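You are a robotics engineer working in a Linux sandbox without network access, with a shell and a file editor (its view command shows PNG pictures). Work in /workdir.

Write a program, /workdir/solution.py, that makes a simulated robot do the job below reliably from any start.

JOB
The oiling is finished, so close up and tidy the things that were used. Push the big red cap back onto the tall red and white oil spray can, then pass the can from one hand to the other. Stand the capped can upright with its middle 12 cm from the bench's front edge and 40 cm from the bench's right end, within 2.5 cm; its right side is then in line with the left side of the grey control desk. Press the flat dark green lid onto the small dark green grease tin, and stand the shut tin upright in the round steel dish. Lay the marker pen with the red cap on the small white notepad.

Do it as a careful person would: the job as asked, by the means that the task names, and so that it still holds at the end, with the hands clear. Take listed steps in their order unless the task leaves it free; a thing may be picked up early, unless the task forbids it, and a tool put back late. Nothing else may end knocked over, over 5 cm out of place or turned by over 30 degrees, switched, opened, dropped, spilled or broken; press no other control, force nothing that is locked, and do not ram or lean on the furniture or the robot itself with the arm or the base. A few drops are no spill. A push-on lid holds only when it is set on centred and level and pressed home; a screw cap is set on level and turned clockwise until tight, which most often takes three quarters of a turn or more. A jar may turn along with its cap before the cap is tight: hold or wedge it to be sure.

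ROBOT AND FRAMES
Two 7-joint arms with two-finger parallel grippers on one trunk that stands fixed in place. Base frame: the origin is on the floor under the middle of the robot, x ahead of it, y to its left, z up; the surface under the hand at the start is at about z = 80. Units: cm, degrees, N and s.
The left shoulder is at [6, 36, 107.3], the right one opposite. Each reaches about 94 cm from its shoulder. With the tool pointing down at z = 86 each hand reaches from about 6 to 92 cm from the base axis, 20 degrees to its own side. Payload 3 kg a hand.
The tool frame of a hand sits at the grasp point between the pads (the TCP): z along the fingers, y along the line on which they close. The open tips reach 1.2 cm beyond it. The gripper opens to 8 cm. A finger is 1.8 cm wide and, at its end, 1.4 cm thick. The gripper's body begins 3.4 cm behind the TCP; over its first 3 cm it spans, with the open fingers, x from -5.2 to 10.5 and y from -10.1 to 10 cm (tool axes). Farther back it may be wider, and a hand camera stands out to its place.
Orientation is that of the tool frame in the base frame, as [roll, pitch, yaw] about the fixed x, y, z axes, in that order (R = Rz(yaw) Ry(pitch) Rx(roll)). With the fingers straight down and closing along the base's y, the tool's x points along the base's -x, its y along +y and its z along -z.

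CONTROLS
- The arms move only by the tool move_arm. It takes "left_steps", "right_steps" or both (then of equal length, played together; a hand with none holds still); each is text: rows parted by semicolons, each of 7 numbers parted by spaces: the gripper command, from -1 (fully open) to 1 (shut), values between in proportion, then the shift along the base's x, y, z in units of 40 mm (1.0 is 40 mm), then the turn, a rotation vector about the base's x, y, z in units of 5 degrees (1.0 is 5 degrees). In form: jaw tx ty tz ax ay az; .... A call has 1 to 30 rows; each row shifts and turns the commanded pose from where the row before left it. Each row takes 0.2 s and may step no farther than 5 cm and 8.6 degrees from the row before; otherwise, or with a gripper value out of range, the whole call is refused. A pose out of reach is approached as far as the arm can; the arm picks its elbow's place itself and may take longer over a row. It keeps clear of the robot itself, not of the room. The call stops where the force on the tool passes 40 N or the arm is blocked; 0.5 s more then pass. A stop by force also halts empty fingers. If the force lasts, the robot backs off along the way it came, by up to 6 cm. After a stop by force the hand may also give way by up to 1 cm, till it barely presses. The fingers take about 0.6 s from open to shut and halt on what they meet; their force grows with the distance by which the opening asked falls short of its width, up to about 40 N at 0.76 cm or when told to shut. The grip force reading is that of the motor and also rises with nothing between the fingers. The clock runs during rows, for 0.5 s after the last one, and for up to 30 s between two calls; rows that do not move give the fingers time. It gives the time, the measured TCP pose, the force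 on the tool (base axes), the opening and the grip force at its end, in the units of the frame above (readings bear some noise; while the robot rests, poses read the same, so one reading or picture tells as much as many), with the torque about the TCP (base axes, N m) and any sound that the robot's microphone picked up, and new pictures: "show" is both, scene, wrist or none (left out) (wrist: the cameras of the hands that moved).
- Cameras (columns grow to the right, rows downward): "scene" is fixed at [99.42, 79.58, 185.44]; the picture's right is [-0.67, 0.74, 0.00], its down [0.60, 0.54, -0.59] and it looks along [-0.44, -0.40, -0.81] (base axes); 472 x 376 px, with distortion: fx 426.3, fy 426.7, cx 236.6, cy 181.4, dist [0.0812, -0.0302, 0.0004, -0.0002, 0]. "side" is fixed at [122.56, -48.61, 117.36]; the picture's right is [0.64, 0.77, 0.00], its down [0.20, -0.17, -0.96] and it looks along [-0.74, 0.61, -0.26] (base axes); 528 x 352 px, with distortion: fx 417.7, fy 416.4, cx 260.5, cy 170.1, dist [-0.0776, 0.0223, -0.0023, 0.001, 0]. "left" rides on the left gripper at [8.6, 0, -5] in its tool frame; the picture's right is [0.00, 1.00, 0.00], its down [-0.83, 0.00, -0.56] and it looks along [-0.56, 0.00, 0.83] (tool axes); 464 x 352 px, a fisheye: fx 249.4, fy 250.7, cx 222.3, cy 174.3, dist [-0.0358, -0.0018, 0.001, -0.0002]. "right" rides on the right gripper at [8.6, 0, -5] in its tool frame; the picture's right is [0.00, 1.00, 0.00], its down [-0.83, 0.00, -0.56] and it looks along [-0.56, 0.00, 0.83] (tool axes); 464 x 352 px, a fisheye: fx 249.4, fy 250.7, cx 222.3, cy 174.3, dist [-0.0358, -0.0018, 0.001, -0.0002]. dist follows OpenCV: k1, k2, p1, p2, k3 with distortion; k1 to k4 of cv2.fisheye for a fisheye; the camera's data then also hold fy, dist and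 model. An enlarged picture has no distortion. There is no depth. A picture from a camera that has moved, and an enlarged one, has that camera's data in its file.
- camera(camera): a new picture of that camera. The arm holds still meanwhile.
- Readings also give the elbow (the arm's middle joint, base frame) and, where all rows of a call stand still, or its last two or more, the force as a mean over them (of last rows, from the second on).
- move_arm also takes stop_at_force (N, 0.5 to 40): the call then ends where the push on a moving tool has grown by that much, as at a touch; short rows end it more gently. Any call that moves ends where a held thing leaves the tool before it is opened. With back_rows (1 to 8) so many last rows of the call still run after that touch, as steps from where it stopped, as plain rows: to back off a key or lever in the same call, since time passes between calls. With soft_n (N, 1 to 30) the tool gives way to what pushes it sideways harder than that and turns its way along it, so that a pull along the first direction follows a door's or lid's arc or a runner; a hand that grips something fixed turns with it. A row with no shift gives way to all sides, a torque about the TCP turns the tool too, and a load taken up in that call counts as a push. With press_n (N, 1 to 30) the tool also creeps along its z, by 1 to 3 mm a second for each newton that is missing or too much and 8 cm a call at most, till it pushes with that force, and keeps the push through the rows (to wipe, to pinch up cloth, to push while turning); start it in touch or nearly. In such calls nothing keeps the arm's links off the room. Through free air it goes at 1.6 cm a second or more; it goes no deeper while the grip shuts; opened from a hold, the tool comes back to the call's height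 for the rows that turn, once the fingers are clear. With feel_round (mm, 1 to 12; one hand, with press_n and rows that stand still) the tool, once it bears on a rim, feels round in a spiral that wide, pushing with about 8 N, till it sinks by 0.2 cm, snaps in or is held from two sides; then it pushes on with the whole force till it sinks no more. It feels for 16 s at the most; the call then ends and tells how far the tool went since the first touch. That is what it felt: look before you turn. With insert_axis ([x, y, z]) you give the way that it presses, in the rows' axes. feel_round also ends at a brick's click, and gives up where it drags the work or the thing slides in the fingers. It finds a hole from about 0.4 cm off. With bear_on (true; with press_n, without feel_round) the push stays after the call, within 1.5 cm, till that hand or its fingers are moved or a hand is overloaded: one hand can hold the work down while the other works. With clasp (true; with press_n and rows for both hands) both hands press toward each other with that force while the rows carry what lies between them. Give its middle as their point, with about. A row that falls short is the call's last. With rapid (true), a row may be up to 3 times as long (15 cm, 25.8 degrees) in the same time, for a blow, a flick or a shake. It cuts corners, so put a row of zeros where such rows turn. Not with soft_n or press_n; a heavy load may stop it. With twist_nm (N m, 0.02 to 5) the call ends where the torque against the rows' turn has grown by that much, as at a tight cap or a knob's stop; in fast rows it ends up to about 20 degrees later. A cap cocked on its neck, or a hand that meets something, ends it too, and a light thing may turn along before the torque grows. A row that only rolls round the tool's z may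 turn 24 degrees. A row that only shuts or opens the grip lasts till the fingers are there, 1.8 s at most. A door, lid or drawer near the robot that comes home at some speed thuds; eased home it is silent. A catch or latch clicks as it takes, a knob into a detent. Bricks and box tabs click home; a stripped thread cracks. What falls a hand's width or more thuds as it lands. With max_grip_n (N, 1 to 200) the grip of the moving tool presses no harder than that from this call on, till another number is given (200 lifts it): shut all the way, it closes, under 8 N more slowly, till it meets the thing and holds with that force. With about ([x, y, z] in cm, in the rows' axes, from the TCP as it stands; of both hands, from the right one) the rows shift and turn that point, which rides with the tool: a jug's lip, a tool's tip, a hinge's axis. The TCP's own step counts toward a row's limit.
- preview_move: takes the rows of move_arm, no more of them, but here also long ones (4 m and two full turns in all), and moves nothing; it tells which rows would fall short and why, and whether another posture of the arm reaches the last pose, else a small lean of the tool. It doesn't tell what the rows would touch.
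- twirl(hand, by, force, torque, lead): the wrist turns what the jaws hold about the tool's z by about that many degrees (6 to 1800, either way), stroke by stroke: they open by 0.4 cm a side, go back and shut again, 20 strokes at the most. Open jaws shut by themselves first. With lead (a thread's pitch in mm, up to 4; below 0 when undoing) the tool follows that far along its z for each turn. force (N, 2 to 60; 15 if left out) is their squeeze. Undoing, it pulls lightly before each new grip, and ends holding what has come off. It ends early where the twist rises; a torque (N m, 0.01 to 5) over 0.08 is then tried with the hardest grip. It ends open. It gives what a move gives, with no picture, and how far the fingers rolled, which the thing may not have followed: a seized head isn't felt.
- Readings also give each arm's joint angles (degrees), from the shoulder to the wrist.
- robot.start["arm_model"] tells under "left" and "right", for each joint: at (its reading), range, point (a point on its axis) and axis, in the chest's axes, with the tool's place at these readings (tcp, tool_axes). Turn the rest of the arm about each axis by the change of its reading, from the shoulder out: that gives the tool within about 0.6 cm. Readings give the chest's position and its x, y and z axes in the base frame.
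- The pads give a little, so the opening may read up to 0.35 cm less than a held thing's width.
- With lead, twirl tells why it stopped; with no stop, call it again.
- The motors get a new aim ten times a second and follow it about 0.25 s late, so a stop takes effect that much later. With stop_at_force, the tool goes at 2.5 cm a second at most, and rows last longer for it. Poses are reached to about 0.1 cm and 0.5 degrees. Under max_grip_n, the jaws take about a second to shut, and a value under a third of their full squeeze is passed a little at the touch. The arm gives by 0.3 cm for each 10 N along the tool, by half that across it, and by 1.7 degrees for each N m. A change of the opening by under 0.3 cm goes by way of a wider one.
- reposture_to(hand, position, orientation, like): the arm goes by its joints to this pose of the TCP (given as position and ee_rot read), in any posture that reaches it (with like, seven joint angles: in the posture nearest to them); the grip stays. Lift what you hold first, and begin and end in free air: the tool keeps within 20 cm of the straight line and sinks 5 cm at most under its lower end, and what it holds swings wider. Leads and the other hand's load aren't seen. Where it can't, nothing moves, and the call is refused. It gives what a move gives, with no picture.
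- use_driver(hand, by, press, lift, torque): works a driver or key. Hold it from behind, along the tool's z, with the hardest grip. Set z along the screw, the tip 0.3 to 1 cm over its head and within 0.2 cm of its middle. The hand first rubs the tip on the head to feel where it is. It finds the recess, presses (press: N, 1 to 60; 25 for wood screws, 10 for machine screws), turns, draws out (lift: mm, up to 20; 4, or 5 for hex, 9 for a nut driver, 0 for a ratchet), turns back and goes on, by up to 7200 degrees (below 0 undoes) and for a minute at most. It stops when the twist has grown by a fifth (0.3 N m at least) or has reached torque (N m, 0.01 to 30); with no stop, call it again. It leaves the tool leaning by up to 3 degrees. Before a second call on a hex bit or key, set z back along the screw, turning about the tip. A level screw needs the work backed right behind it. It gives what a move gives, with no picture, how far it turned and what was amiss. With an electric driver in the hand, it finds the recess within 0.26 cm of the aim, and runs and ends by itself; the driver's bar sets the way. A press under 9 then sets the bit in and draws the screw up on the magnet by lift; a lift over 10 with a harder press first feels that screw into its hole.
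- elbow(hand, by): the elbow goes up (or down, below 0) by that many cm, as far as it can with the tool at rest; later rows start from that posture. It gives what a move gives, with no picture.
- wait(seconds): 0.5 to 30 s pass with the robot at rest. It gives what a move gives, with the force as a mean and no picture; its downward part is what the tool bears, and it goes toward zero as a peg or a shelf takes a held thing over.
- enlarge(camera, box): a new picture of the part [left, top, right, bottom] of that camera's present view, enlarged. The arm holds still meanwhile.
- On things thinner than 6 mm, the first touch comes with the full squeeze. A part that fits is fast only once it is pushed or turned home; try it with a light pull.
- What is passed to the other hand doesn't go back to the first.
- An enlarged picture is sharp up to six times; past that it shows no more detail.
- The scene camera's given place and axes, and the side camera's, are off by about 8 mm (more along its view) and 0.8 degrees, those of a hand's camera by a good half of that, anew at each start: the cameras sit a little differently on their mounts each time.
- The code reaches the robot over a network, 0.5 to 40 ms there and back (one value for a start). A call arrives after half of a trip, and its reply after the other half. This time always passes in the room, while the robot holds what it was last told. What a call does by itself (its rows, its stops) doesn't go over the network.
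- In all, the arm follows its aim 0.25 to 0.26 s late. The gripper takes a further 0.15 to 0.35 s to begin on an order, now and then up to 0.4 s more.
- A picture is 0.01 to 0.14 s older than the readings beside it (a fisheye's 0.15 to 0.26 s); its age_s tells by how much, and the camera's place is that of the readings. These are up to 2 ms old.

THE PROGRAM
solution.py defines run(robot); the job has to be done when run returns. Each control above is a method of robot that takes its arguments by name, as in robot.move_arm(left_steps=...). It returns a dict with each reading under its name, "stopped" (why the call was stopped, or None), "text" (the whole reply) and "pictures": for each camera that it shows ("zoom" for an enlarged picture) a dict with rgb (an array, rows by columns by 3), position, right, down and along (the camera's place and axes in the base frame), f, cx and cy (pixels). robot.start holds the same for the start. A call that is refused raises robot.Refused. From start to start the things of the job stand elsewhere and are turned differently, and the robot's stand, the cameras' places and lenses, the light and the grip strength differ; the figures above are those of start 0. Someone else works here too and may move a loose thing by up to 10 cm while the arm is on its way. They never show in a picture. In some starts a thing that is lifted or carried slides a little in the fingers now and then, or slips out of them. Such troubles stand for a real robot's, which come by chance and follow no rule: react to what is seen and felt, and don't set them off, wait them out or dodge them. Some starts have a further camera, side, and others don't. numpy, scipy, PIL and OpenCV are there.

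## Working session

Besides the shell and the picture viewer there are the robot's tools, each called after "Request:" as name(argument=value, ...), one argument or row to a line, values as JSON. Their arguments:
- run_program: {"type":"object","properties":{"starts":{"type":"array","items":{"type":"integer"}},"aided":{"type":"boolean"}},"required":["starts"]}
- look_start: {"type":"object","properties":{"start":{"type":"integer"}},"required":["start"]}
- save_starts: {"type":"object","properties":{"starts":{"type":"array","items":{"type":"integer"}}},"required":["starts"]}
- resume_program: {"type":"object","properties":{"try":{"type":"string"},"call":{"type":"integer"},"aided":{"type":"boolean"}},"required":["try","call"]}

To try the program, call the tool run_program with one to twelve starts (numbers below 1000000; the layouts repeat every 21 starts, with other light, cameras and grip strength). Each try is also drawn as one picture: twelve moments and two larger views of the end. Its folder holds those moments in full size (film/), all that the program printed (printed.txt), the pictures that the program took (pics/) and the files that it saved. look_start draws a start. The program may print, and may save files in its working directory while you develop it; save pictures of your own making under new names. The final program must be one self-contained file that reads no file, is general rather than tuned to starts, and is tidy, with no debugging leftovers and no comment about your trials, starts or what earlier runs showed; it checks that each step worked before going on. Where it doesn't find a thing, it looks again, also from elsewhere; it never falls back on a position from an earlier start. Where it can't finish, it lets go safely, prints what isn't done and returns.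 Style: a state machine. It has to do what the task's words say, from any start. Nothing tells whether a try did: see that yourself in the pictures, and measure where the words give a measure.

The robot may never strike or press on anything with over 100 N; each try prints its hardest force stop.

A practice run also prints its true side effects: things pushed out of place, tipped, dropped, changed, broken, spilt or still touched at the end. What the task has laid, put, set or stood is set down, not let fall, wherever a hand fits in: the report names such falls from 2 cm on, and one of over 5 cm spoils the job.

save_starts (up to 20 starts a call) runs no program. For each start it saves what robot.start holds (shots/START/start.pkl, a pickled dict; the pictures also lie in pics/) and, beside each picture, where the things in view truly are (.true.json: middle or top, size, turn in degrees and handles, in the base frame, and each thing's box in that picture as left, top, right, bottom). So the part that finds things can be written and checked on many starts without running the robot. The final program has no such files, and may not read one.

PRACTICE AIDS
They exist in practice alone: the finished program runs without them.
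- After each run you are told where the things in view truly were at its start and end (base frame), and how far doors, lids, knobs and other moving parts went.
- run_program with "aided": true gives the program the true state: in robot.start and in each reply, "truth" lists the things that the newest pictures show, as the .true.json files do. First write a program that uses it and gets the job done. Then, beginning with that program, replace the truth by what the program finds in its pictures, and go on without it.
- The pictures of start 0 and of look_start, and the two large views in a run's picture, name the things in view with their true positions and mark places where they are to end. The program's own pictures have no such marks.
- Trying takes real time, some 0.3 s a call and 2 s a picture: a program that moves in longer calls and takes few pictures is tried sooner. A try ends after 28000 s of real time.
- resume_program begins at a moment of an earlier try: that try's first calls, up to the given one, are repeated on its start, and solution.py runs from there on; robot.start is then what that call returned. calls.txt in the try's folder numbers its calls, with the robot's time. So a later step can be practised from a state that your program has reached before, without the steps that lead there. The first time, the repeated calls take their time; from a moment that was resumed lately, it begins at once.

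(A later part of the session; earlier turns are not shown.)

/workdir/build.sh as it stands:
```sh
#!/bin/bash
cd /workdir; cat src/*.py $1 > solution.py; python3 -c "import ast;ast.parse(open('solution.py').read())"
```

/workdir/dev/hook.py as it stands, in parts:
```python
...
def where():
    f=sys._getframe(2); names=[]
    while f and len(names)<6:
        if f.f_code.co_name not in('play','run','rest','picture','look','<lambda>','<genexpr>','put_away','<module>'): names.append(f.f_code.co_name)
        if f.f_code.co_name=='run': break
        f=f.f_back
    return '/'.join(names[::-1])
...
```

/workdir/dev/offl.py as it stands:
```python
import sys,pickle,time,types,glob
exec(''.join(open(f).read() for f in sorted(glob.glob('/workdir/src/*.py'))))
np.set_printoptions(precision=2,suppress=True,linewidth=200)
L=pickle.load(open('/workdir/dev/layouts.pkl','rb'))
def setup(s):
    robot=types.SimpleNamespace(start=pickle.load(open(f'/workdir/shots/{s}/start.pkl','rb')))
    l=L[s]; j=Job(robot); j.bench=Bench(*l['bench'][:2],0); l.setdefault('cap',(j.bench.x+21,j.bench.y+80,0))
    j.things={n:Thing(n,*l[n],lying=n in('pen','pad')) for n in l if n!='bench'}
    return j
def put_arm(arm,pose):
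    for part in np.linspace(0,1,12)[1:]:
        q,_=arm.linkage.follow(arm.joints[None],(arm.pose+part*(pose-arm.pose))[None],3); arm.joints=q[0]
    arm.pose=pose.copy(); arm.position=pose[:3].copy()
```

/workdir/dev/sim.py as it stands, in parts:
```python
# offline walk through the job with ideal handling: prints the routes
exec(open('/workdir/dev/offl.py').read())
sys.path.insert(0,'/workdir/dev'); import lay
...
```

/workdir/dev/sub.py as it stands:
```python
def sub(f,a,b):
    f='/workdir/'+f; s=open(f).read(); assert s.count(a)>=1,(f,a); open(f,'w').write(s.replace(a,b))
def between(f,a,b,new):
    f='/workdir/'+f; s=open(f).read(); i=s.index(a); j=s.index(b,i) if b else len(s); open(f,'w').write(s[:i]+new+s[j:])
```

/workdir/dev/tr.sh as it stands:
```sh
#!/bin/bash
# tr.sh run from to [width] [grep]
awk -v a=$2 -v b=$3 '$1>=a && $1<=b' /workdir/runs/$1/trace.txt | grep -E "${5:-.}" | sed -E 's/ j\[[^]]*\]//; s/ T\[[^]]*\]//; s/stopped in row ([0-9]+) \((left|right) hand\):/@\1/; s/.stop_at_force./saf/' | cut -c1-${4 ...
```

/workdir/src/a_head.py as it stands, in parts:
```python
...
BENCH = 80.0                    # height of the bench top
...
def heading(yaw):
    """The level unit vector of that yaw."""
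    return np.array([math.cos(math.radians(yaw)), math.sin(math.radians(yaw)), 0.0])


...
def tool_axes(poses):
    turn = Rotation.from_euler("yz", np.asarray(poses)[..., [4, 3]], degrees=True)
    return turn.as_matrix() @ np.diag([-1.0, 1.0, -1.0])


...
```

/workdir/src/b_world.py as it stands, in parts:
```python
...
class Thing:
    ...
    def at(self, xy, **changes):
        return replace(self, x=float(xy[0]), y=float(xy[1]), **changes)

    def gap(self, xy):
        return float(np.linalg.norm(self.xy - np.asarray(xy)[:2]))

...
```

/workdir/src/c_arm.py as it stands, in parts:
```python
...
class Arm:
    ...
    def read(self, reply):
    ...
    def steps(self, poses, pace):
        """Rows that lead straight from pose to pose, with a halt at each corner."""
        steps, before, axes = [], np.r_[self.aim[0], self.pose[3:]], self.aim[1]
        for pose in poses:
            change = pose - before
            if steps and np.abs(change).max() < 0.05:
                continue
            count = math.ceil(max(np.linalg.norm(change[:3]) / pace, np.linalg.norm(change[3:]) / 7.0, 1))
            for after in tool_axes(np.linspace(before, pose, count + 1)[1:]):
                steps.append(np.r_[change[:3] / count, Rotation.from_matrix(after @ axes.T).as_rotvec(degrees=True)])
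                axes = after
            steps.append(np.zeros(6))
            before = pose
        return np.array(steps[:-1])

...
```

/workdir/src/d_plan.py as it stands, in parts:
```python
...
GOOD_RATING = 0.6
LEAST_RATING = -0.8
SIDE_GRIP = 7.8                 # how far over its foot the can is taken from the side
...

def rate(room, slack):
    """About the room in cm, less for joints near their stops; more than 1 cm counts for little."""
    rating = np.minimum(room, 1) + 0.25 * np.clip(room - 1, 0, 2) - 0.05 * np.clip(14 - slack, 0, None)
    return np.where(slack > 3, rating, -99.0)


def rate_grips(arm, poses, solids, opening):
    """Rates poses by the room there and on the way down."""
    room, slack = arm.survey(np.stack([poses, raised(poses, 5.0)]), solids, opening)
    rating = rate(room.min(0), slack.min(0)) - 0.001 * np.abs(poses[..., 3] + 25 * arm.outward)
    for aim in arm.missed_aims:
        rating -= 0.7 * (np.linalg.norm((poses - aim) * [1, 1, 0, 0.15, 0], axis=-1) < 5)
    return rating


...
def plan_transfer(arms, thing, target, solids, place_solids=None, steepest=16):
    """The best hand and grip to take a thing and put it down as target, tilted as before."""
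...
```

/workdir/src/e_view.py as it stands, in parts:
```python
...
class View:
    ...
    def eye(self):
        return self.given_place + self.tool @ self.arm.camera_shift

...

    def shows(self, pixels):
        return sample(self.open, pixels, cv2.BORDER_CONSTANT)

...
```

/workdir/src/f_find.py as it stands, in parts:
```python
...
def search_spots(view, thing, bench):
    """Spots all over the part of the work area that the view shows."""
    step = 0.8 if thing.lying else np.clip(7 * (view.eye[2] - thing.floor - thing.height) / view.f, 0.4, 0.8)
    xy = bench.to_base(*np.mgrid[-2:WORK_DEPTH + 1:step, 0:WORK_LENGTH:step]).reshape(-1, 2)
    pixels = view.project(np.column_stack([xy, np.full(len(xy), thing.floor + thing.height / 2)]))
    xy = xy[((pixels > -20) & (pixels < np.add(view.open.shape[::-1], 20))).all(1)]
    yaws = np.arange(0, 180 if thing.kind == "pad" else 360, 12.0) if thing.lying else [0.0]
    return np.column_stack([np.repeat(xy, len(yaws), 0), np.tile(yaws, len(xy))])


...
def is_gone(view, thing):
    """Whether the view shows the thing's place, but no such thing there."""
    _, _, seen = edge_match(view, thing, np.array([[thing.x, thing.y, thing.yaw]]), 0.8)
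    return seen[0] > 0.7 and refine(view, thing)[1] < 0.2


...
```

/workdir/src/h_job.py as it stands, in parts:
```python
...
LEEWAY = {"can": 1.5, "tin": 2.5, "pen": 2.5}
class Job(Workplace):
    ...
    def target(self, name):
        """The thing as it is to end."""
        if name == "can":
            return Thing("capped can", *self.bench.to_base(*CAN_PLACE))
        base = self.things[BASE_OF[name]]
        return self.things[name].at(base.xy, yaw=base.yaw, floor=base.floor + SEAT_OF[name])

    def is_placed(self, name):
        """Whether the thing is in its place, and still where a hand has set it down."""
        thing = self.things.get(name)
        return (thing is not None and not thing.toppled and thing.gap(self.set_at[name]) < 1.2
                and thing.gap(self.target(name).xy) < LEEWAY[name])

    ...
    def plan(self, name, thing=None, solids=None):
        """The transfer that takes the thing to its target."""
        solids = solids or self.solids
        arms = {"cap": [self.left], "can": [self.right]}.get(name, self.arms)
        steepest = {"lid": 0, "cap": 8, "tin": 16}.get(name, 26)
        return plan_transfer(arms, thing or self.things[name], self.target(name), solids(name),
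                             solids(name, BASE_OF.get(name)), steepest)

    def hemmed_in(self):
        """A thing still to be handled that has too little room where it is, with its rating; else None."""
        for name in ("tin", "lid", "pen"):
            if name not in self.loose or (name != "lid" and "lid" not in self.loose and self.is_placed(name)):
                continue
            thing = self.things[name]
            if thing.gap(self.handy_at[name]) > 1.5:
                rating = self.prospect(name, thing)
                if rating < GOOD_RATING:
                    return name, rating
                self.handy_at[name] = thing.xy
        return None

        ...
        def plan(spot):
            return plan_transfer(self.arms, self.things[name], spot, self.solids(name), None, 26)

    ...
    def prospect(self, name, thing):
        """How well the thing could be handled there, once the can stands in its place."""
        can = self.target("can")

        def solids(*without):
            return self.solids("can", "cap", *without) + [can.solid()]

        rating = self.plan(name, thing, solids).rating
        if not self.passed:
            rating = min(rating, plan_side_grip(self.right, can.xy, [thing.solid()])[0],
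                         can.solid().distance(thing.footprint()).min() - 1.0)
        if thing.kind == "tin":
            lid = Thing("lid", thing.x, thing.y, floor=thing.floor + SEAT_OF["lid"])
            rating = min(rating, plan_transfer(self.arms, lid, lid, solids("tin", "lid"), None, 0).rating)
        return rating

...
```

View /workdir/dev/a.png

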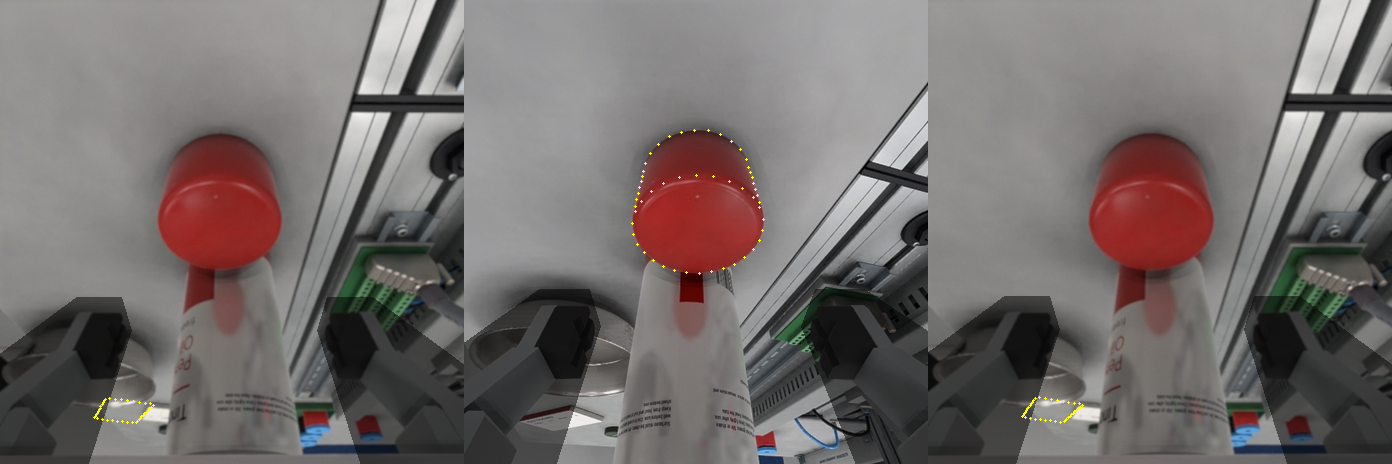

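```bash
cd /workdir && cat > /tmp/e9.py <<'EOF'
import sys; sys.path.insert(0,'/workdir/dev')
from sub import *
sub('src/e_view.py','''    def shows(self, pixels):''','''    def overlooks(self, xy):
        """Whether it looks down on that place steeply enough to tell what is there."""
        return np.linalg.norm(xy - self.eye[:2], axis=-1) < 2 * (self.eye[2] - BENCH)

    def shows(self, pixels):''')
sub('src/f_find.py','''np.add(view.open.shape[::-1], 20))).all(1)]''','''np.add(view.open.shape[::-1], 20))).all(1) & view.overlooks(xy)]''')
sub('src/f_find.py','return seen[0] > 0.7 and refine','return view.overlooks(thing.xy) and seen[0] > 0.7 and refine')
between('src/h_job.py','''        for name in ("tin", "lid", "pen"):''','''                rating = self.prospect''','''        for name in ("cap", "tin", "lid", "pen"):
            if name not in self.loose or (name in LEEWAY and "lid" not in self.loose and self.is_placed(name)):
                continue
            thing = self.things[name]
            if thing.gap(self.handy_at[name]) > 1.5 and not thing.perched:
''')
sub('src/h_job.py','''        can = self.target("can")

        def solids(*without):''','''        if name == "cap":
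            return self.plan(name, thing).rating
        can = self.target("can")

        def solids(*without):''')
sub('src/c_arm.py','''        steps, before, axes = [], np.r_[self.aim[0], self.pose[3:]], self.aim[1]
        for pose in poses:
''','''        steps, before, axes = [], np.r_[self.aim[0], self.pose[3:]], self.aim[1]
        lean = Rotation.from_matrix(tool_axes(before) @ axes.T).as_rotvec(degrees=True)
        if np.linalg.norm(lean) > 1.5:
            count = math.ceil(np.linalg.norm(lean) / 7.0)
            steps, axes = [np.r_[0, 0, 0, lean / count]] * count + [np.zeros(6)], tool_axes(before)
        for pose in poses:
''')
EOF
python3 /tmp/e9.py; cat > /tmp/t.py <<'EOF'
exec(open('/workdir/dev/offl.py').read())
for s in range(21):
    j=setup(s)
    for a in j.arms: put_arm(a,a.home)
    t=j.plan('cap'); print(s,'%.2f'%t.rating,t.pick,'gap %.1f'%j.things['cap'].gap(j.things['can'].xy))
j=setup(10); T=j.things
for a in j.arms: put_arm(a,a.home)
for d in (6.6,7.4,8.5):
  for ang in (0,45,90,135,180):
    T['cap']=T['cap'].at(T['can'].xy+d*heading(ang)[:2])
    t=plan_transfer(j.arms,T['cap'],T['cap'],j.solids('cap'),None,26); print(d,ang,'%.2f'%j.plan('cap').rating,'%.2f'%t.rating,t.pick)
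EOF
python3 /tmp/t.py
```

```text
0 0.92 [ 65.   35.   82.1 -45.   -8. ] gap 12.1
1 0.92 [ 75.   30.   82.1 -45.   -8. ] gap 12.1
2 1.49 [ 70.   40.   82.1 -15.    0. ] gap 16.3
3 0.92 [ 65.   30.   82.1 -45.   -8. ] gap 11.5
4 0.92 [ 65.   30.   82.1 -45.   -8. ] gap 12.1
5 0.64 [ 70.   35.   82.1 -60.   -8. ] gap 10.8
6 1.00 [ 65.   40.   82.1 -30.   -8. ] gap 13.2
7 1.49 [ 70.   35.   82.1 -15.    0. ] gap 15.9
8 1.49 [ 65.   35.   82.1 -15.    0. ] gap 16.5
9 1.09 [ 70.   35.   82.1 -30.   -8. ] gap 12.7
10 0.78 [70.  40.  82.1 45.   0. ] gap 10.5
11 0.92 [ 75.   35.   82.1 -45.   -8. ] gap 12.1
12 1.49 [ 70.   40.   82.1 -15.    0. ] gap 15.7
13 1.47 [65.  30.  82.1 15.   0. ] gap 16.6
14 0.92 [ 65.   40.   82.1 -45.   -8. ] gap 12.1
15 1.40 [ 70.   35.   82.1 -15.    0. ] gap 15.2
16 1.08 [ 75.   35.   82.1 -30.   -8. ] gap 12.4
17 0.99 [ 70.   35.   82.1 -30.   -8. ] gap 12.6
18 1.18 [ 75.   40.   82.1 -30.   -8. ] gap 12.7
19 0.68 [ 65.   30.   82.1 -45.    0. ] gap 11.9
20 1.30 [ 70.   40.   82.1 -30.    0. ] gap 14.3
6.6 0 -1.08 -1.72 [ 76.2  29.5  82.1 -15.    0. ]
6.6 45 -0.96 -1.48 [74.27 34.17 82.1  -0.   16.  ]
6.6 90 -0.70 -0.41 [ 69.6  36.1  82.1 -90.  -26. ]
6.6 135 -0.67 -0.22 [ 64.93  34.17  82.1  -45.   -26.  ]
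6.6 180 -0.67 -1.16 [63.  29.5 82.1 -0.  -8. ]
7.4 0 -0.95 -1.56 [77.  29.5 82.1 30.   0. ]
7.4 45 -0.41 -0.83 [74.83 34.73 82.1  -0.    8.  ]
7.4 90 -0.15 0.03 [ 69.6  36.9  82.1 -75.  -26. ]
7.4 135 -0.11 0.08 [ 64.37  34.73  82.1  -30.   -26.  ]
7.4 180 -0.47 -0.63 [ 62.2  29.5  82.1 -30.  -26. ]
8.5 0 -1.43 -2.11 [  78.1   29.5   82.1 -180.     8. ]
8.5 45 0.08 -0.27 [75.61 35.51 82.1  -0.    0.  ]
8.5 90 0.35 0.32 [ 69.6  38.   82.1 -75.  -16. ]
8.5 135 0.70 0.68 [ 63.59  35.51  82.1  -45.   -16.  ]
8.5 180 0.19 -0.08 [  61.1   29.5   82.1 -135.     8. ]
```

```bash
cd /workdir && python3 - <<'EOF'
import sys; sys.path.insert(0,'/workdir/dev')
from sub import *
between('src/d_plan.py','def rate(room','def rate_grips','''def rate(room, slack):
    """About the room in cm, less for joints near their stops; an overlap counts double, more than 1 cm for little."""
    rating = np.interp(room, [-50, 0, 1, 3], [-100, 0, 1, 1.5]) - 0.05 * np.clip(14 - slack, 0, None)
    return np.where(slack > 3, rating, -99.0)


''')
sub('src/d_plan.py','LEAST_RATING = -0.8','LEAST_RATING = -1.5')
EOF
python3 /tmp/t.py | tail -15; ./build.sh "dev/hook.py dev/inject.py"
```

```text
6.6 0 -2.43 -3.33 [76.2 29.5 82.1 45.   8. ]
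6.6 45 -2.00 -2.54 [74.27 34.17 82.1  -0.   16.  ]
6.6 90 -1.45 -0.41 [ 69.6  36.1  82.1 -90.  -26. ]
6.6 135 -1.42 -0.22 [ 64.93  34.17  82.1  -45.   -26.  ]
6.6 180 -1.42 -1.83 [ 63.   29.5  82.1 -30.  -26. ]
7.4 0 -2.15 -3.06 [77.  29.5 82.1 30.   0. ]
7.4 45 -0.89 -1.44 [74.83 34.73 82.1  -0.    8.  ]
7.4 90 -0.34 0.03 [ 69.6  36.9  82.1 -75.  -26. ]
7.4 135 -0.30 0.08 [ 64.37  34.73  82.1  -30.   -26.  ]
7.4 180 -0.96 -0.63 [ 62.2  29.5  82.1 -30.  -26. ]
8.5 0 -2.84 -3.87 [  78.1   29.5   82.1 -180.     8. ]
8.5 45 -0.11 -0.51 [75.61 35.51 82.1  -0.    0.  ]
8.5 90 0.35 0.32 [ 69.6  38.   82.1 -75.  -16. ]
8.5 135 0.70 0.68 [ 63.59  35.51  82.1  -45.   -16.  ]
8.5 180 0.19 -0.08 [  61.1   29.5   82.1 -135.     8. ]
```

Request:
run_program(
  starts=[1,10,11,4,6,9],
  aided=true,
)

```text
start 1: the program ran to its end; ended at 999 s after 687 calls; force stops 0; side effects: none; picture: runs/027_start1/film.png
truly, at the start (base frame, cm): penetrating oil can middle [76.2, 18.0, 88.1], turned -90.0 degrees; front of the bench top [68.2, 30.0, 80.0], turned -90.0 degrees; grease tin middle [74.0, -4.4, 82.5], turned 156.0 degrees; parts dish top [63.3, 11.2, 81.4], turned -98.0 degrees; marker pen middle [78.0, -26.0, 80.9], turned -90.0 degrees; pad of test records middle [61.7, -21.4, 80.4], turned 86.0 degrees; grease tin lid middle [77.0, -12.0, 80.5], turned -90.0 degrees; steel parts dish middle [63.3, 11.2, 82.1], turned -98.0 degrees; lid middle [75.0, 30.0, 82.3], turned -90.0 degrees; tray of finished cylinders middle [89.2, -25.5, 80.6], turned -90.0 degrees; end cap middle [91.5, -25.6, 82.9], turned -50.0 degrees
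truly, at the end (base frame, cm): penetrating oil can middle [76.2, 18.0, 88.1], turned -90.0 degrees; front of the bench top [68.2, 30.0, 80.0], turned -90.0 degrees; grease tin middle [74.0, -4.4, 82.5], turned 156.0 degrees; parts dish top [63.3, 11.2, 81.4], turned -98.0 degrees; marker pen middle [78.0, -26.0, 80.9], turned -90.0 degrees; pad of test records middle [61.7, -21.4, 80.4], turned 86.0 degrees; lid middle [66.2, 38.5, 83.2], turned -20.0 degrees; steel parts dish middle [63.3, 11.2, 82.1], turned -98.0 degrees; red disc part middle [101.0, 34.5, 83.9], turned -90.0 degrees; spring feeder slide middle [102.0, 17.6, 82.6], slid to 0.0 (shut 0.0, open 6.6); grease tin lid middle [71.1, -36.0, 80.5], turned -15.0 degrees
truly, parts that move: upper coils slides from 0 (shut) to 8 (open) mm: 0 at the start, 0 to 0 on the way, 0 at the end; spring feeder slide slides from 0 (shut) to 66 (open) mm: 0 at the start, 0 to 0 on the way, 0 at the end
233 cap [ 1.2 -0.5] [65.9, 38.7, 83.3] 90
cap_can: the cap does not keep still
   at call 233
   off 260 cap [ 1.2 -0.6] [65.9, 38.7, 83.3] 90
   off 267 cap [ 1.1 -0.5] [65.9, 38.7, 83.3] 90
   off 274 cap [ 1.2 -0.6] [65.9, 38.7, 83.3] 90
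cap_can: the cap is not seen where it was
   at call 281
   off 308 cap [ 1.2 -0.6] [65.9, 38.7, 83.3] 90
   off 315 cap [ 1.  -0.7] [65.9, 38.7, 83.3] 90
   off 322 cap [ 1.2 -0.8] [65.9, 38.7, 83.3] 90
   off 329 cap [ 1.1 -0.7] [65.9, 38.7, 83.3] 90
   off 336 cap [ 1.1 -0.7] [65.9, 38.7, 83.3] 90
cap_can: the cap does not keep still
   at call 336
   off 364 cap [ 1.1 -0.5] [65.9, 38.7, 83.3] 90
   off 371 cap [ 1.2 -0.5] [65.9, 38.7, 83.3] 90
   off 378 cap [ 1.2 -0.6] [65.9, 38.7, 83.3] 90
   off 385 cap [ 1.  -0.5] [65.9, 38.7, 83.3] 90
   off 392 cap [ 1.2 -0.6] [65.9, 38.7, 83.3] 90
cap_can: the cap does not keep still
   at call 392
   off 419 cap [ 1.1 -0.5] [65.9, 38.7, 83.3] 90
   off 426 cap [ 1.2 -0.5] [65.9, 38.7, 83.3] 90
   off 433 cap [ 1.2 -0.6] [65.9, 38.7, 83.3] 90
   off 440 cap [ 1.2 -0.6] [65.9, 38.7, 83.3] 90
   off 447 cap [ 1.3 -0.6] [65.9, 38.7, 83.3] 90
cap_can: the cap does not keep still
   at call 447
   off 475 cap [ 1.2 -0.5] [65.9, 38.7, 83.3] 90
   off 482 cap [ 1.3 -0.5] [65.9, 38.7, 83.3] 90
   off 486 cap [ 1.3 -0.5] [65.9, 38.7, 83.3] 90
cap_can: the cap is not seen where it was
   at call 486
   off 513 cap [ 1.2 -0.5] [65.9, 38.7, 83.3] 90
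   off 520 cap [ 1.2 -0.6] [65.9, 38.7, 83.3] 90
   off 527 cap [ 1.1 -0.6] [65.9, 38.7, 83.3] 90
   off 534 cap [ 1.2 -0.6] [65.9, 38.7, 83.3] 90
   off 541 cap [ 1.1 -0.6] [65.9, 38.7, 83.3] 90
cap_can: the cap does not keep still
   at call 541
   off 570 cap [ 1.1 -0.5] [65.9, 38.7, 83.3] 90
   off 577 cap [ 1.2 -0.6] [65.9, 38.7, 83.3] 90
cap_can: the hand met something on its way to the cap
   at call 586
   off 613 cap [ 1.2 -0.4] [66.2, 38.5, 83.2] 90
   off 620 cap [ 1.1 -0.5] [66.2, 38.5, 83.2] 90
   off 627 cap [ 1.2 -0.4] [66.2, 38.5, 83.2] 90
   off 634 cap [ 1.3 -0.4] [66.2, 38.5, 83.2] 90
   off 641 cap [ 1.  -0.5] [66.2, 38.5, 83.2] 90
cap_can: the cap does not keep still
   at call 641
   off 668 cap [ 1.1 -0.4] [66.2, 38.5, 83.2] 90
   off 675 cap [ 1.2 -0.4] [66.2, 38.5, 83.2] 90
cap_can: the hand met something on its way to the cap
   at call 683
Not done: push the cap onto the can; pass the can to the other hand; stand the can in its place; press the lid onto the tin; stand the tin in the dish; lay the pen on the notepad

start 10: the program ran to its end; ended at 526 s after 302 calls; force stops 0; side effects: none; picture: runs/027_start10/film.png
truly, at the start (base frame, cm): penetrating oil can middle [69.6, 29.5, 88.1], turned 10.0 degrees; front of the bench top [63.2, 40.0, 80.0], turned -90.0 degrees; grease tin middle [71.9, 4.4, 82.5], turned -101.0 degrees; parts dish top [61.2, 17.0, 81.4], turned -90.0 degrees; marker pen middle [72.7, -13.0, 80.9], turned -59.0 degrees; pad of test records middle [58.6, -16.5, 80.4], turned 46.0 degrees; grease tin lid middle [72.0, -2.0, 80.5], turned -90.0 degrees; end cap middle [86.5, -15.6, 82.9], turned -50.0 degrees; lid middle [70.0, 40.0, 82.3], turned -90.0 degrees; end cap middle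 [86.7, -10.7, 82.9], turned -90.0 degrees; end cap middle [86.7, -20.7, 82.9], turned -10.0 degrees; steel parts dish middle [61.2, 17.0, 82.1], turned -90.0 degrees; tray of finished cylinders middle [84.2, -15.5, 80.6], turned -90.0 degrees; finished cylinder middle [86.5, -15.6, 81.5], turned -50.0 degrees; finished cylinder middle [86.7, -10.7, 81.5], turned -90.0 degrees; finished cylinder middle [86.7, -20.7, 81.5], turned -10.0 degrees
truly, at the end (base frame, cm): penetrating oil can middle [60.9, 0.1, 88.1], turned -71.0 degrees; front of the bench top [63.2, 40.0, 80.0], turned -90.0 degrees; grease tin middle [61.0, 16.7, 83.9], turned -130.0 degrees; parts dish top [61.2, 17.0, 81.4], turned -90.0 degrees; marker pen middle [58.5, -16.5, 81.7], turned -133.0 degrees; pad of test records middle [58.6, -16.5, 80.4], turned 46.0 degrees; grease tin lid middle [61.0, 16.7, 86.2], turned -105.0 degrees
truly, parts that move: spring feeder slide slides from 0 (shut) to 66 (open) mm: 0 at the start, 0 to 0 on the way, 0 at the end; upper coils slides from 0 (shut) to 8 (open) mm: 0 at the start, 0 to 0 on the way, 0 at the end
   inject cap call 72 at [68.03, 42.85, 92.96] h 10.8
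cap_can: the cap slipped out of the left hand
   at call 72
   inject can call 140 at [74.6, 16.89, 99.27] h 4.0
pass_can: the can slipped out of the left hand
   at call 140
   inject tin call 229 at [72.12, 3.93, 95.43] h 10.6
stow_tin: the tin slipped out of the right hand
   at call 229
The job is done.

start 11: the program ran to its end; ended at 577 s after 322 calls; force stops 0; side effects: lubricant tipped; grease tin was dropped, not set down; grease tin was let fall 8 cm into its place; picture: runs/027_start11/film.png
truly, at the start (base frame, cm): penetrating oil can middle [76.2, 23.0, 88.1], turned -90.0 degrees; front of the bench top [68.2, 35.0, 80.0], turned -90.0 degrees; grease tin middle [81.7, 1.8, 82.5], turned -152.0 degrees; parts dish top [66.2, 12.0, 81.4], turned -90.0 degrees; marker pen middle [74.3, -20.3, 80.9], turned 97.0 degrees; pad of test records middle [59.9, -21.5, 80.4], turned -138.0 degrees; grease tin lid middle [77.0, -7.0, 80.5], turned -90.0 degrees; lid middle [75.0, 35.0, 82.3], turned -90.0 degrees; steel parts dish middle [66.2, 12.0, 82.1], turned -90.0 degrees
truly, at the end (base frame, cm): penetrating oil can middle [85.4, 13.7, 85.1], turned -78.0 degrees; front of the bench top [68.2, 35.0, 80.0], turned -90.0 degrees; grease tin middle [74.9, 7.4, 82.5], turned -139.0 degrees; parts dish top [66.2, 12.0, 81.4], turned -90.0 degrees; marker pen middle [74.3, -20.3, 80.9], turned 97.0 degrees; pad of test records middle [59.9, -21.5, 80.4], turned -138.0 degrees; grease tin lid middle [64.0, 26.0, 80.5], turned -120.0 degrees; red disc part middle [101.1, 39.5, 83.9], turned -90.0 degrees; upper coils middle [102.0, 21.3, 92.9], slid to 0.0 (shut 0.0, open 0.8); coil spring middle [102.0, 21.3,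 92.1], turned -90.0 degrees; lid middle [92.1, 15.9, 86.7], turned -77.0 degrees
truly, parts that move: upper coils slides from 0 (shut) to 8 (open) mm: 0 at the start, 0 to 0 on the way, 0 at the end; spring feeder slide slides from 0 (shut) to 66 (open) mm: 0 at the start, 0 to 0 on the way, 0 at the end
   inject tin call 40 at [74.45, 6.84, 93.85] h 11.3
make_room: the tin slipped out of the left hand
   at call 40
   inject cap call 93 at [76.6, 32.56, 97.71] h 15.6
cap_can: the cap slipped out of the left hand
   at call 93
   inject can call 160 at [76.37, 19.0, 99.44] h 4.2
pass_can: the can slipped out of the left hand
   at call 160
   off 178 can [-9.   9.3] [85.4, 13.7, 85.1] 77
   off 194 can [-9.   9.3] [85.4, 13.7, 85.1] 77
   off 212 can [-9.   9.3] [85.4, 13.7, 85.1] 77
survey: not to be seen: can
   at call 212
   off 229 can [-9.   9.3] [85.4, 13.7, 85.1] 77
   off 246 can [-9.   9.3] [85.4, 13.7, 85.1] 77
   off 267 can [-9.   9.3] [85.4, 13.7, 85.1] 77
survey: not to be seen: can
   at call 267
   off 285 can [-9.   9.3] [85.4, 13.7, 85.1] 77
   off 301 can [-9.   9.3] [85.4, 13.7, 85.1] 77
   off 320 can [-9.   9.3] [85.4, 13.7, 85.1] 77
survey: not to be seen: can
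   at call 320
Not done: pass the can to the other hand; stand the can in its place; press the lid onto the tin; stand the tin in the dish; lay the pen on the notepad

start 4: the program ran to its end; ended at 536 s after 305 calls; force stops 0; side effects: none; picture: runs/027_start4/film.png
truly, at the start (base frame, cm): penetrating oil can middle [66.2, 18.0, 88.1], turned -90.0 degrees; front of the bench top [58.2, 30.0, 80.0], turned -90.0 degrees; grease tin middle [69.1, -5.2, 82.5], turned -87.0 degrees; parts dish top [51.1, 3.0, 81.4], turned -92.0 degrees; marker pen middle [68.0, -26.0, 80.9], turned -90.0 degrees; pad of test records middle [58.4, -22.6, 80.4], turned 161.0 degrees; lid middle [65.0, 30.0, 82.3], turned -90.0 degrees; steel parts dish middle [51.1, 3.0, 82.1], turned -92.0 degrees; grease tin lid middle [67.0, -12.0, 80.5], turned -90.0 degrees; spring feeder slide middle [92.0, 17.5, 82.6], slid to 0.0 (shut 0.0, open 6.6)
truly, at the end (base frame, cm): penetrating oil can middle [56.3, -9.8, 88.1], turned -159.0 degrees; front of the bench top [58.2, 30.0, 80.0], turned -90.0 degrees; grease tin middle [51.1, 2.9, 83.9], turned -157.0 degrees; parts dish top [51.1, 3.0, 81.4], turned -92.0 degrees; marker pen middle [58.2, -22.6, 81.7], turned -34.0 degrees; pad of test records middle [58.5, -22.6, 80.4], turned 161.0 degrees; lid middle [56.3, -9.8, 95.3], turned -124.0 degrees
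truly, parts that move: spring feeder slide slides from 0 (shut) to 66 (open) mm: 0 at the start, 0 to 0 on the way, 0 at the end; upper coils slides from 0 (shut) to 8 (open) mm: 0 at the start, 0 to 0 on the way, 0 at the end
   inject cap call 58 at [65.45, 25.9, 94.65] h 12.6
cap_can: the cap slipped out of the left hand
   at call 58
   inject can call 144 at [66.02, 15.81, 99.3] h 4.2
pass_can: the can slipped out of the left hand
   at call 144
   off 162 can [ 0.4 -1. ] [66.3, 8.7, 88.1] 0
   inject tin call 234 at [65.29, 10.93, 87.11] h 2.3
stow_tin: the tin slipped out of the left hand
   at call 234
The job is done.

start 6: the program ran to its end; ended at 614 s after 321 calls; force stops 0; side effects: lubricant/cap was dropped, not set down; picture: runs/027_start6/film.png
truly, at the start (base frame, cm): penetrating oil can middle [68.6, 27.3, 88.1], turned -82.0 degrees; front of the bench top [58.2, 40.0, 80.0], turned -90.0 degrees; grease tin middle [64.5, 11.9, 82.5], turned -69.0 degrees; parts dish top [52.3, 25.5, 81.4], turned 91.0 degrees; marker pen middle [68.0, -16.0, 80.9], turned -90.0 degrees; pad of test records middle [51.5, -11.5, 80.4], turned -155.0 degrees; steel parts dish middle [52.3, 25.5, 82.1], turned 91.0 degrees; lid middle [65.0, 40.0, 82.3], turned -90.0 degrees; grease tin lid middle [67.0, -2.0, 80.5], turned -90.0 degrees; end cap middle [81.5, -15.6, 82.9], turned -50.0 degrees; end cap middle [81.7, -10.7, 82.9], turned -90.0 degrees; end cap middle [81.7, -20.7, 82.9], turned -10.0 degrees; tray of finished cylinders middle [79.2, -15.5, 80.6], turned -90.0 degrees; finished cylinder middle [81.5, -15.6, 81.5], turned -50.0 degrees; finished cylinder middle [81.7, -10.7, 81.5], turned -90.0 degrees; finished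 cylinder middle [81.7, -20.7, 81.5], turned -10.0 degrees
truly, at the end (base frame, cm): penetrating oil can middle [56.5, 0.3, 88.1], turned -54.0 degrees; front of the bench top [58.2, 40.0, 80.0], turned -90.0 degrees; grease tin middle [51.9, 25.3, 83.9], turned 31.0 degrees; parts dish top [52.3, 25.5, 81.4], turned 91.0 degrees; marker pen middle [51.9, -11.5, 81.7], turned 25.0 degrees; pad of test records middle [51.5, -11.5, 80.4], turned -155.0 degrees; grease tin lid middle [51.9, 25.3, 86.2], turned -122.0 degrees; steel parts dish middle [52.3, 25.5, 82.1], turned 91.0 degrees
truly, parts that move: spring feeder slide slides from 0 (shut) to 66 (open) mm: 0 at the start, 0 to 0 on the way, 0 at the end; upper coils slides from 0 (shut) to 8 (open) mm: 0 at the start, 0 to 0 on the way, 0 at the end
   inject cap call 56 at [64.91, 34.28, 95.02] h 12.9
cap_can: the cap slipped out of the left hand
   at call 56
   inject can call 124 at [58.87, 15.26, 99.28] h 4.1
pass_can: the can slipped out of the left hand
   at call 124
   inject tin call 246 at [71.88, 3.99, 94.23] h 9.4
stow_tin: the tin slipped out of the left hand
   at call 246
The job is done.

start 9: the program ran to its end; ended at 581 s after 340 calls; force stops 0; side effects: none; picture: runs/027_start9/film.png
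truly, at the start (base frame, cm): penetrating oil can middle [74.6, 23.2, 88.1], turned -75.0 degrees; front of the bench top [63.2, 35.0, 80.0], turned -90.0 degrees; grease tin middle [75.9, 4.6, 82.5], turned -75.0 degrees; parts dish top [56.5, 19.1, 81.4], turned 89.0 degrees; marker pen middle [51.6, -17.1, 80.9], turned 105.0 degrees; pad of test records middle [64.9, -19.4, 80.4], turned 33.0 degrees; steel parts dish middle [56.5, 19.1, 82.1], turned 89.0 degrees; lid middle [70.0, 35.0, 82.3], turned -90.0 degrees; grease tin lid middle [72.0, -7.0, 80.5], turned -90.0 degrees; end cap middle [86.5, -20.6, 82.9], turned -50.0 degrees; end cap middle [86.7, -15.6, 82.9], turned -90.0 degrees; tray of finished cylinders middle [84.2, -20.5, 80.6], turned -90.0 degrees; end cap middle [86.7, -25.6, 82.9], turned -10.0 degrees
truly, at the end (base frame, cm): penetrating oil can middle [61.1, -5.2, 88.1], turned -163.0 degrees; front of the bench top [63.2, 35.0, 80.0], turned -90.0 degrees; grease tin middle [56.3, 19.2, 83.9], turned -74.0 degrees; parts dish top [56.5, 19.1, 81.4], turned 89.0 degrees; marker pen middle [65.3, -19.4, 81.7], turned 48.0 degrees; pad of test records middle [64.9, -19.4, 80.4], turned 33.0 degrees; grease tin lid middle [56.3, 19.2, 86.2], turned -91.0 degrees; steel parts dish middle [56.5, 19.1, 82.1], turned 89.0 degrees
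truly, parts that move: spring feeder slide slides from 0 (shut) to 66 (open) mm: 0 at the start, 0 to 0 on the way, 0 at the end; upper coils slides from 0 (shut) to 8 (open) mm: 0 at the start, 0 to 0 on the way, 0 at the end
make_room: the lid slipped out of the left hand
   at call 42
   inject cap call 90 at [70.26, 33.54, 94.87] h 12.7
cap_can: the cap slipped out of the left hand
   at call 90
   inject can call 166 at [71.91, 17.89, 99.57] h 4.4
pass_can: the can slipped out of the left hand
   at call 166
   inject tin call 261 at [65.43, 12.61, 92.05] h 7.3
stow_tin: the tin slipped out of the left hand
   at call 261
The job is done.
```

```bash
cd /workdir && grep -c turn_over runs/027*/trace.txt; head -20 runs/027_start1/printed.txt; grep "seen.*dish" runs/027_start1/trace.txt | cut -c1-200 | head -5; grep -n "pic.*look_round" runs/027_start1/trace.txt | head -12
```

```text
runs/027_start1/trace.txt:17
runs/027_start10/trace.txt:0
runs/027_start11/trace.txt:0
runs/027_start4/trace.txt:0
runs/027_start6/trace.txt:19
runs/027_start9/trace.txt:0
   inject cap call 55 at [74.22, 27.82, 96.41] h 14.3
cap_can: the cap slipped out of the left hand
   at call 55
   off 113 cap [ 1.1 -0.6] [65.9, 38.7, 83.3] 90
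   off 120 cap [ 1.  -0.6] [65.9, 38.7, 83.3] 90
   off 127 cap [ 1.1 -0.8] [65.9, 38.7, 83.3] 90
   off 134 cap [ 1.2 -0.6] [65.9, 38.7, 83.3] 90
   off 141 cap [ 1.1 -0.7] [65.9, 38.7, 83.3] 90
cap_can: the cap does not keep still
   at call 141
   off 168 cap [ 1.1 -0.4] [65.9, 38.7, 83.3] 90
   off 175 cap [ 1.3 -0.5] [65.9, 38.7, 83.3] 90
   off 178 cap [ 1.3 -0.5] [65.9, 38.7, 83.3] 90
cap_can: the cap is not seen where it was
   at call 178
   off 205 cap [ 1.2 -0.5] [65.9, 38.7, 83.3] 90
   off 212 cap [ 1.2 -0.5] [65.9, 38.7, 83.3] 90
   off 219 cap [ 1.2 -0.5] [65.9, 38.7, 83.3] 90
   off 226 cap [ 1.2 -0.5] [65.9, 38.7, 83.3] 90
   off 233 cap [ 1.2 -0.5] [65.9, 38.7, 83.3] 90
25   seen dish [-0.06 -0.02], pad [ 0.04 -0.11], cap [ 0.17 -0.11], can [ 0.03 -0.01], tin [ 0.32 -0.18], pen [ 0.17 -0.05], lid [ 0.1 -0.1] missing []
73   seen dish [0.06 0.08], pad [ 0.07 -0.08], cap [0.19 0.02] tilt 180 UPTURNED, can [0.   0.01], tin [ 0.32 -0.08], pen [ 0.17 -0.  ], lid [ 0.03 -0.11] missing []
104   seen dish [ 0.34 -0.44], pad [ 0.29 -0.06], cap [0.06 0.06] tilt 90, can [ 0.16 -0.09], tin [ 0.37 -0.13], pen [ 0.19 -0.06], lid [ 0.1  -0.14] missing []
159   seen dish [-0.12 -0.06], pad [ 0.27 -0.06], cap [0.1  0.02] tilt 90, can [ 0.03 -0.  ], tin [ 0.37 -0.11], pen [ 0.19 -0.03], lid [ 0.05 -0.14] missing []
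196   seen dish [-0.09 -0.02], pad [ 0.04 -0.08], cap [0.07 0.01] tilt 90, can [0.01 0.03], tin [ 0.37 -0.16], pen [ 0.17 -0.03], lid [ 0.08 -0.16] missing []
15:15 pic right survey/look_round
18:18 pic right survey/look_round
22:22 pic left survey/look_round
25:25 pic left survey/look_round
70:63 pic right survey/look_round
73:66 pic right survey/look_round
77:70 pic left survey/look_round
80:73 pic left survey/look_round
105:94 pic right survey/look_round
108:97 pic right survey/look_round
112:101 pic left survey/look_round
115:104 pic left survey/look_round
```

```bash
cd /workdir && for s in 6 9; do dev/tr.sh 027_start$s 0 400 230 "turn_over|LYING|UPT|PERCH"; done
```

```text
142   seen dish [-0.01  0.13], pad [0.29 0.15], can [ 0.36 -0.89] tilt 90 LYING 280, tin [0.13 0.08], pen [ 0.43 -0.09], lid [0.12 0.02] missing []
143 t256.4 turn_over/pick/travel/park/move/_move_arm l n8  -> [41.96, 45.82, 109.78] [179.8, 0.3, 179.8] w8.00 F[0.1, 0.1, 0.9]  
144 t260.5 turn_over/pick/travel/move/_move_arm r n17  -> [63.87, 5.29, 100.81] [179.6, -0.1, -79.3] w8.01 F[0.2, 0.7, 0.3]  
145 t261.2 turn_over/pick/travel/descend/move/_move_arm r n1  -> [63.87, 5.27, 100.76] [179.7, 0.0, -79.5] w8.01 F[0.2, 0.1, 0.0]  
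146 t265.2 turn_over/pick/travel/descend/feel/_move_arm r n17 {saf: 5.0} -> [63.77, 5.27, 92.4] [179.7, 0.0, -79.5] w8.01 F[-0.3, 0.3, 1.0]  
147 t265.9 turn_over/pick/look_again/_move_arm r n1  -> [63.78, 5.26, 92.41] [179.7, 0.0, -79.5] w8.01 F[-0.15, 0.11, 0.04]  
148 pic right turn_over/pick/look_again
148   seen can [-0.04 -0.66] tilt 90 LYING 280 missing []
149 t267.6 turn_over/pick/descend/move/_move_arm r n1  -> [63.39, 5.5, 92.48] [179.7, 0.0, -80.4] w8.01 F[0.1, 0.4, -0.1]  
150 t269.8 turn_over/pick/descend/feel/_move_arm r n8 {saf: 5.0} -> [63.45, 5.53, 88.8] [179.7, 0.0, -80.4] w8.01 F[-0.1, -1.1, 0.6]  
151 t270.5 turn_over/pick/look_again/_move_arm r n1  -> [63.45, 5.53, 88.8] [179.7, 0.0, -80.4] w8.01 F[0.26, 0.07, -0.07]  
152 pic right turn_over/pick/look_again
152   seen can [ 0.01 -0.79] tilt 90 LYING 280 missing []
153 t274.3 turn_over/pick/feel/_move_arm r n14 {saf: 5.0} -> [63.51, 5.43, 83.84] [179.7, 0.0, -80.4] w8.01 F[-0.6, -0.4, -0.1]  
154 t276.0 turn_over/pick/close/set_opening/_move_arm r n1  -> [63.53, 5.43, 83.86] [179.7, 0.0, -80.4] w6.50 F[0.1, -0.24, 0.05]  
155 t283.6 turn_over/travel/move/_move_arm r n30  -> [64.3, 9.22, 94.3] [179.6, -0.1, 168.1] w6.50 F[0.4, 0.6, -3.2]  
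156 t285.3 turn_over/travel/move/_move_arm r n6  -> [64.44, 10.23, 93.4] [179.6, 0.0, 140.3] w6.50 F[0.1, 0.4, -2.6]  
157 t289.2 turn_over/move/_move_arm r n17  -> [64.5, 10.25, 93.52] [132.6, -89.8, 117.3] w6.50 F[-0.1, -0.2, -3.3]  
158 t293.5 turn_over/lower/feel/_move_arm r n24 {saf: 3.0} -> [64.48, 10.23, 89.5] [-38.7, -89.8, -71.4] w6.50 F[0.9, 0.5, -0.6] @19 touch 
159 t294.7 turn_over/lower/let_go/set_opening/_move_arm r n1  -> [64.48, 10.23, 89.5] [-37.2, -89.8, -72.9] w8.00 F[0.03, -0.09, 0.07]  
160 t296.2 turn_over/withdraw/move/_move_arm r n5  -> [61.98, 3.72, 90.04] [-36.1, -89.7, -74.0] w8.00 F[-0.3, 0.3, 0.4]  
161 t297.9 turn_over/withdraw/move/_move_arm r n5  -> [59.26, -3.7, 103.91] [35.1, -89.7, -145.3] w8.00 F[0.0, 0.8, -0.5]  
```

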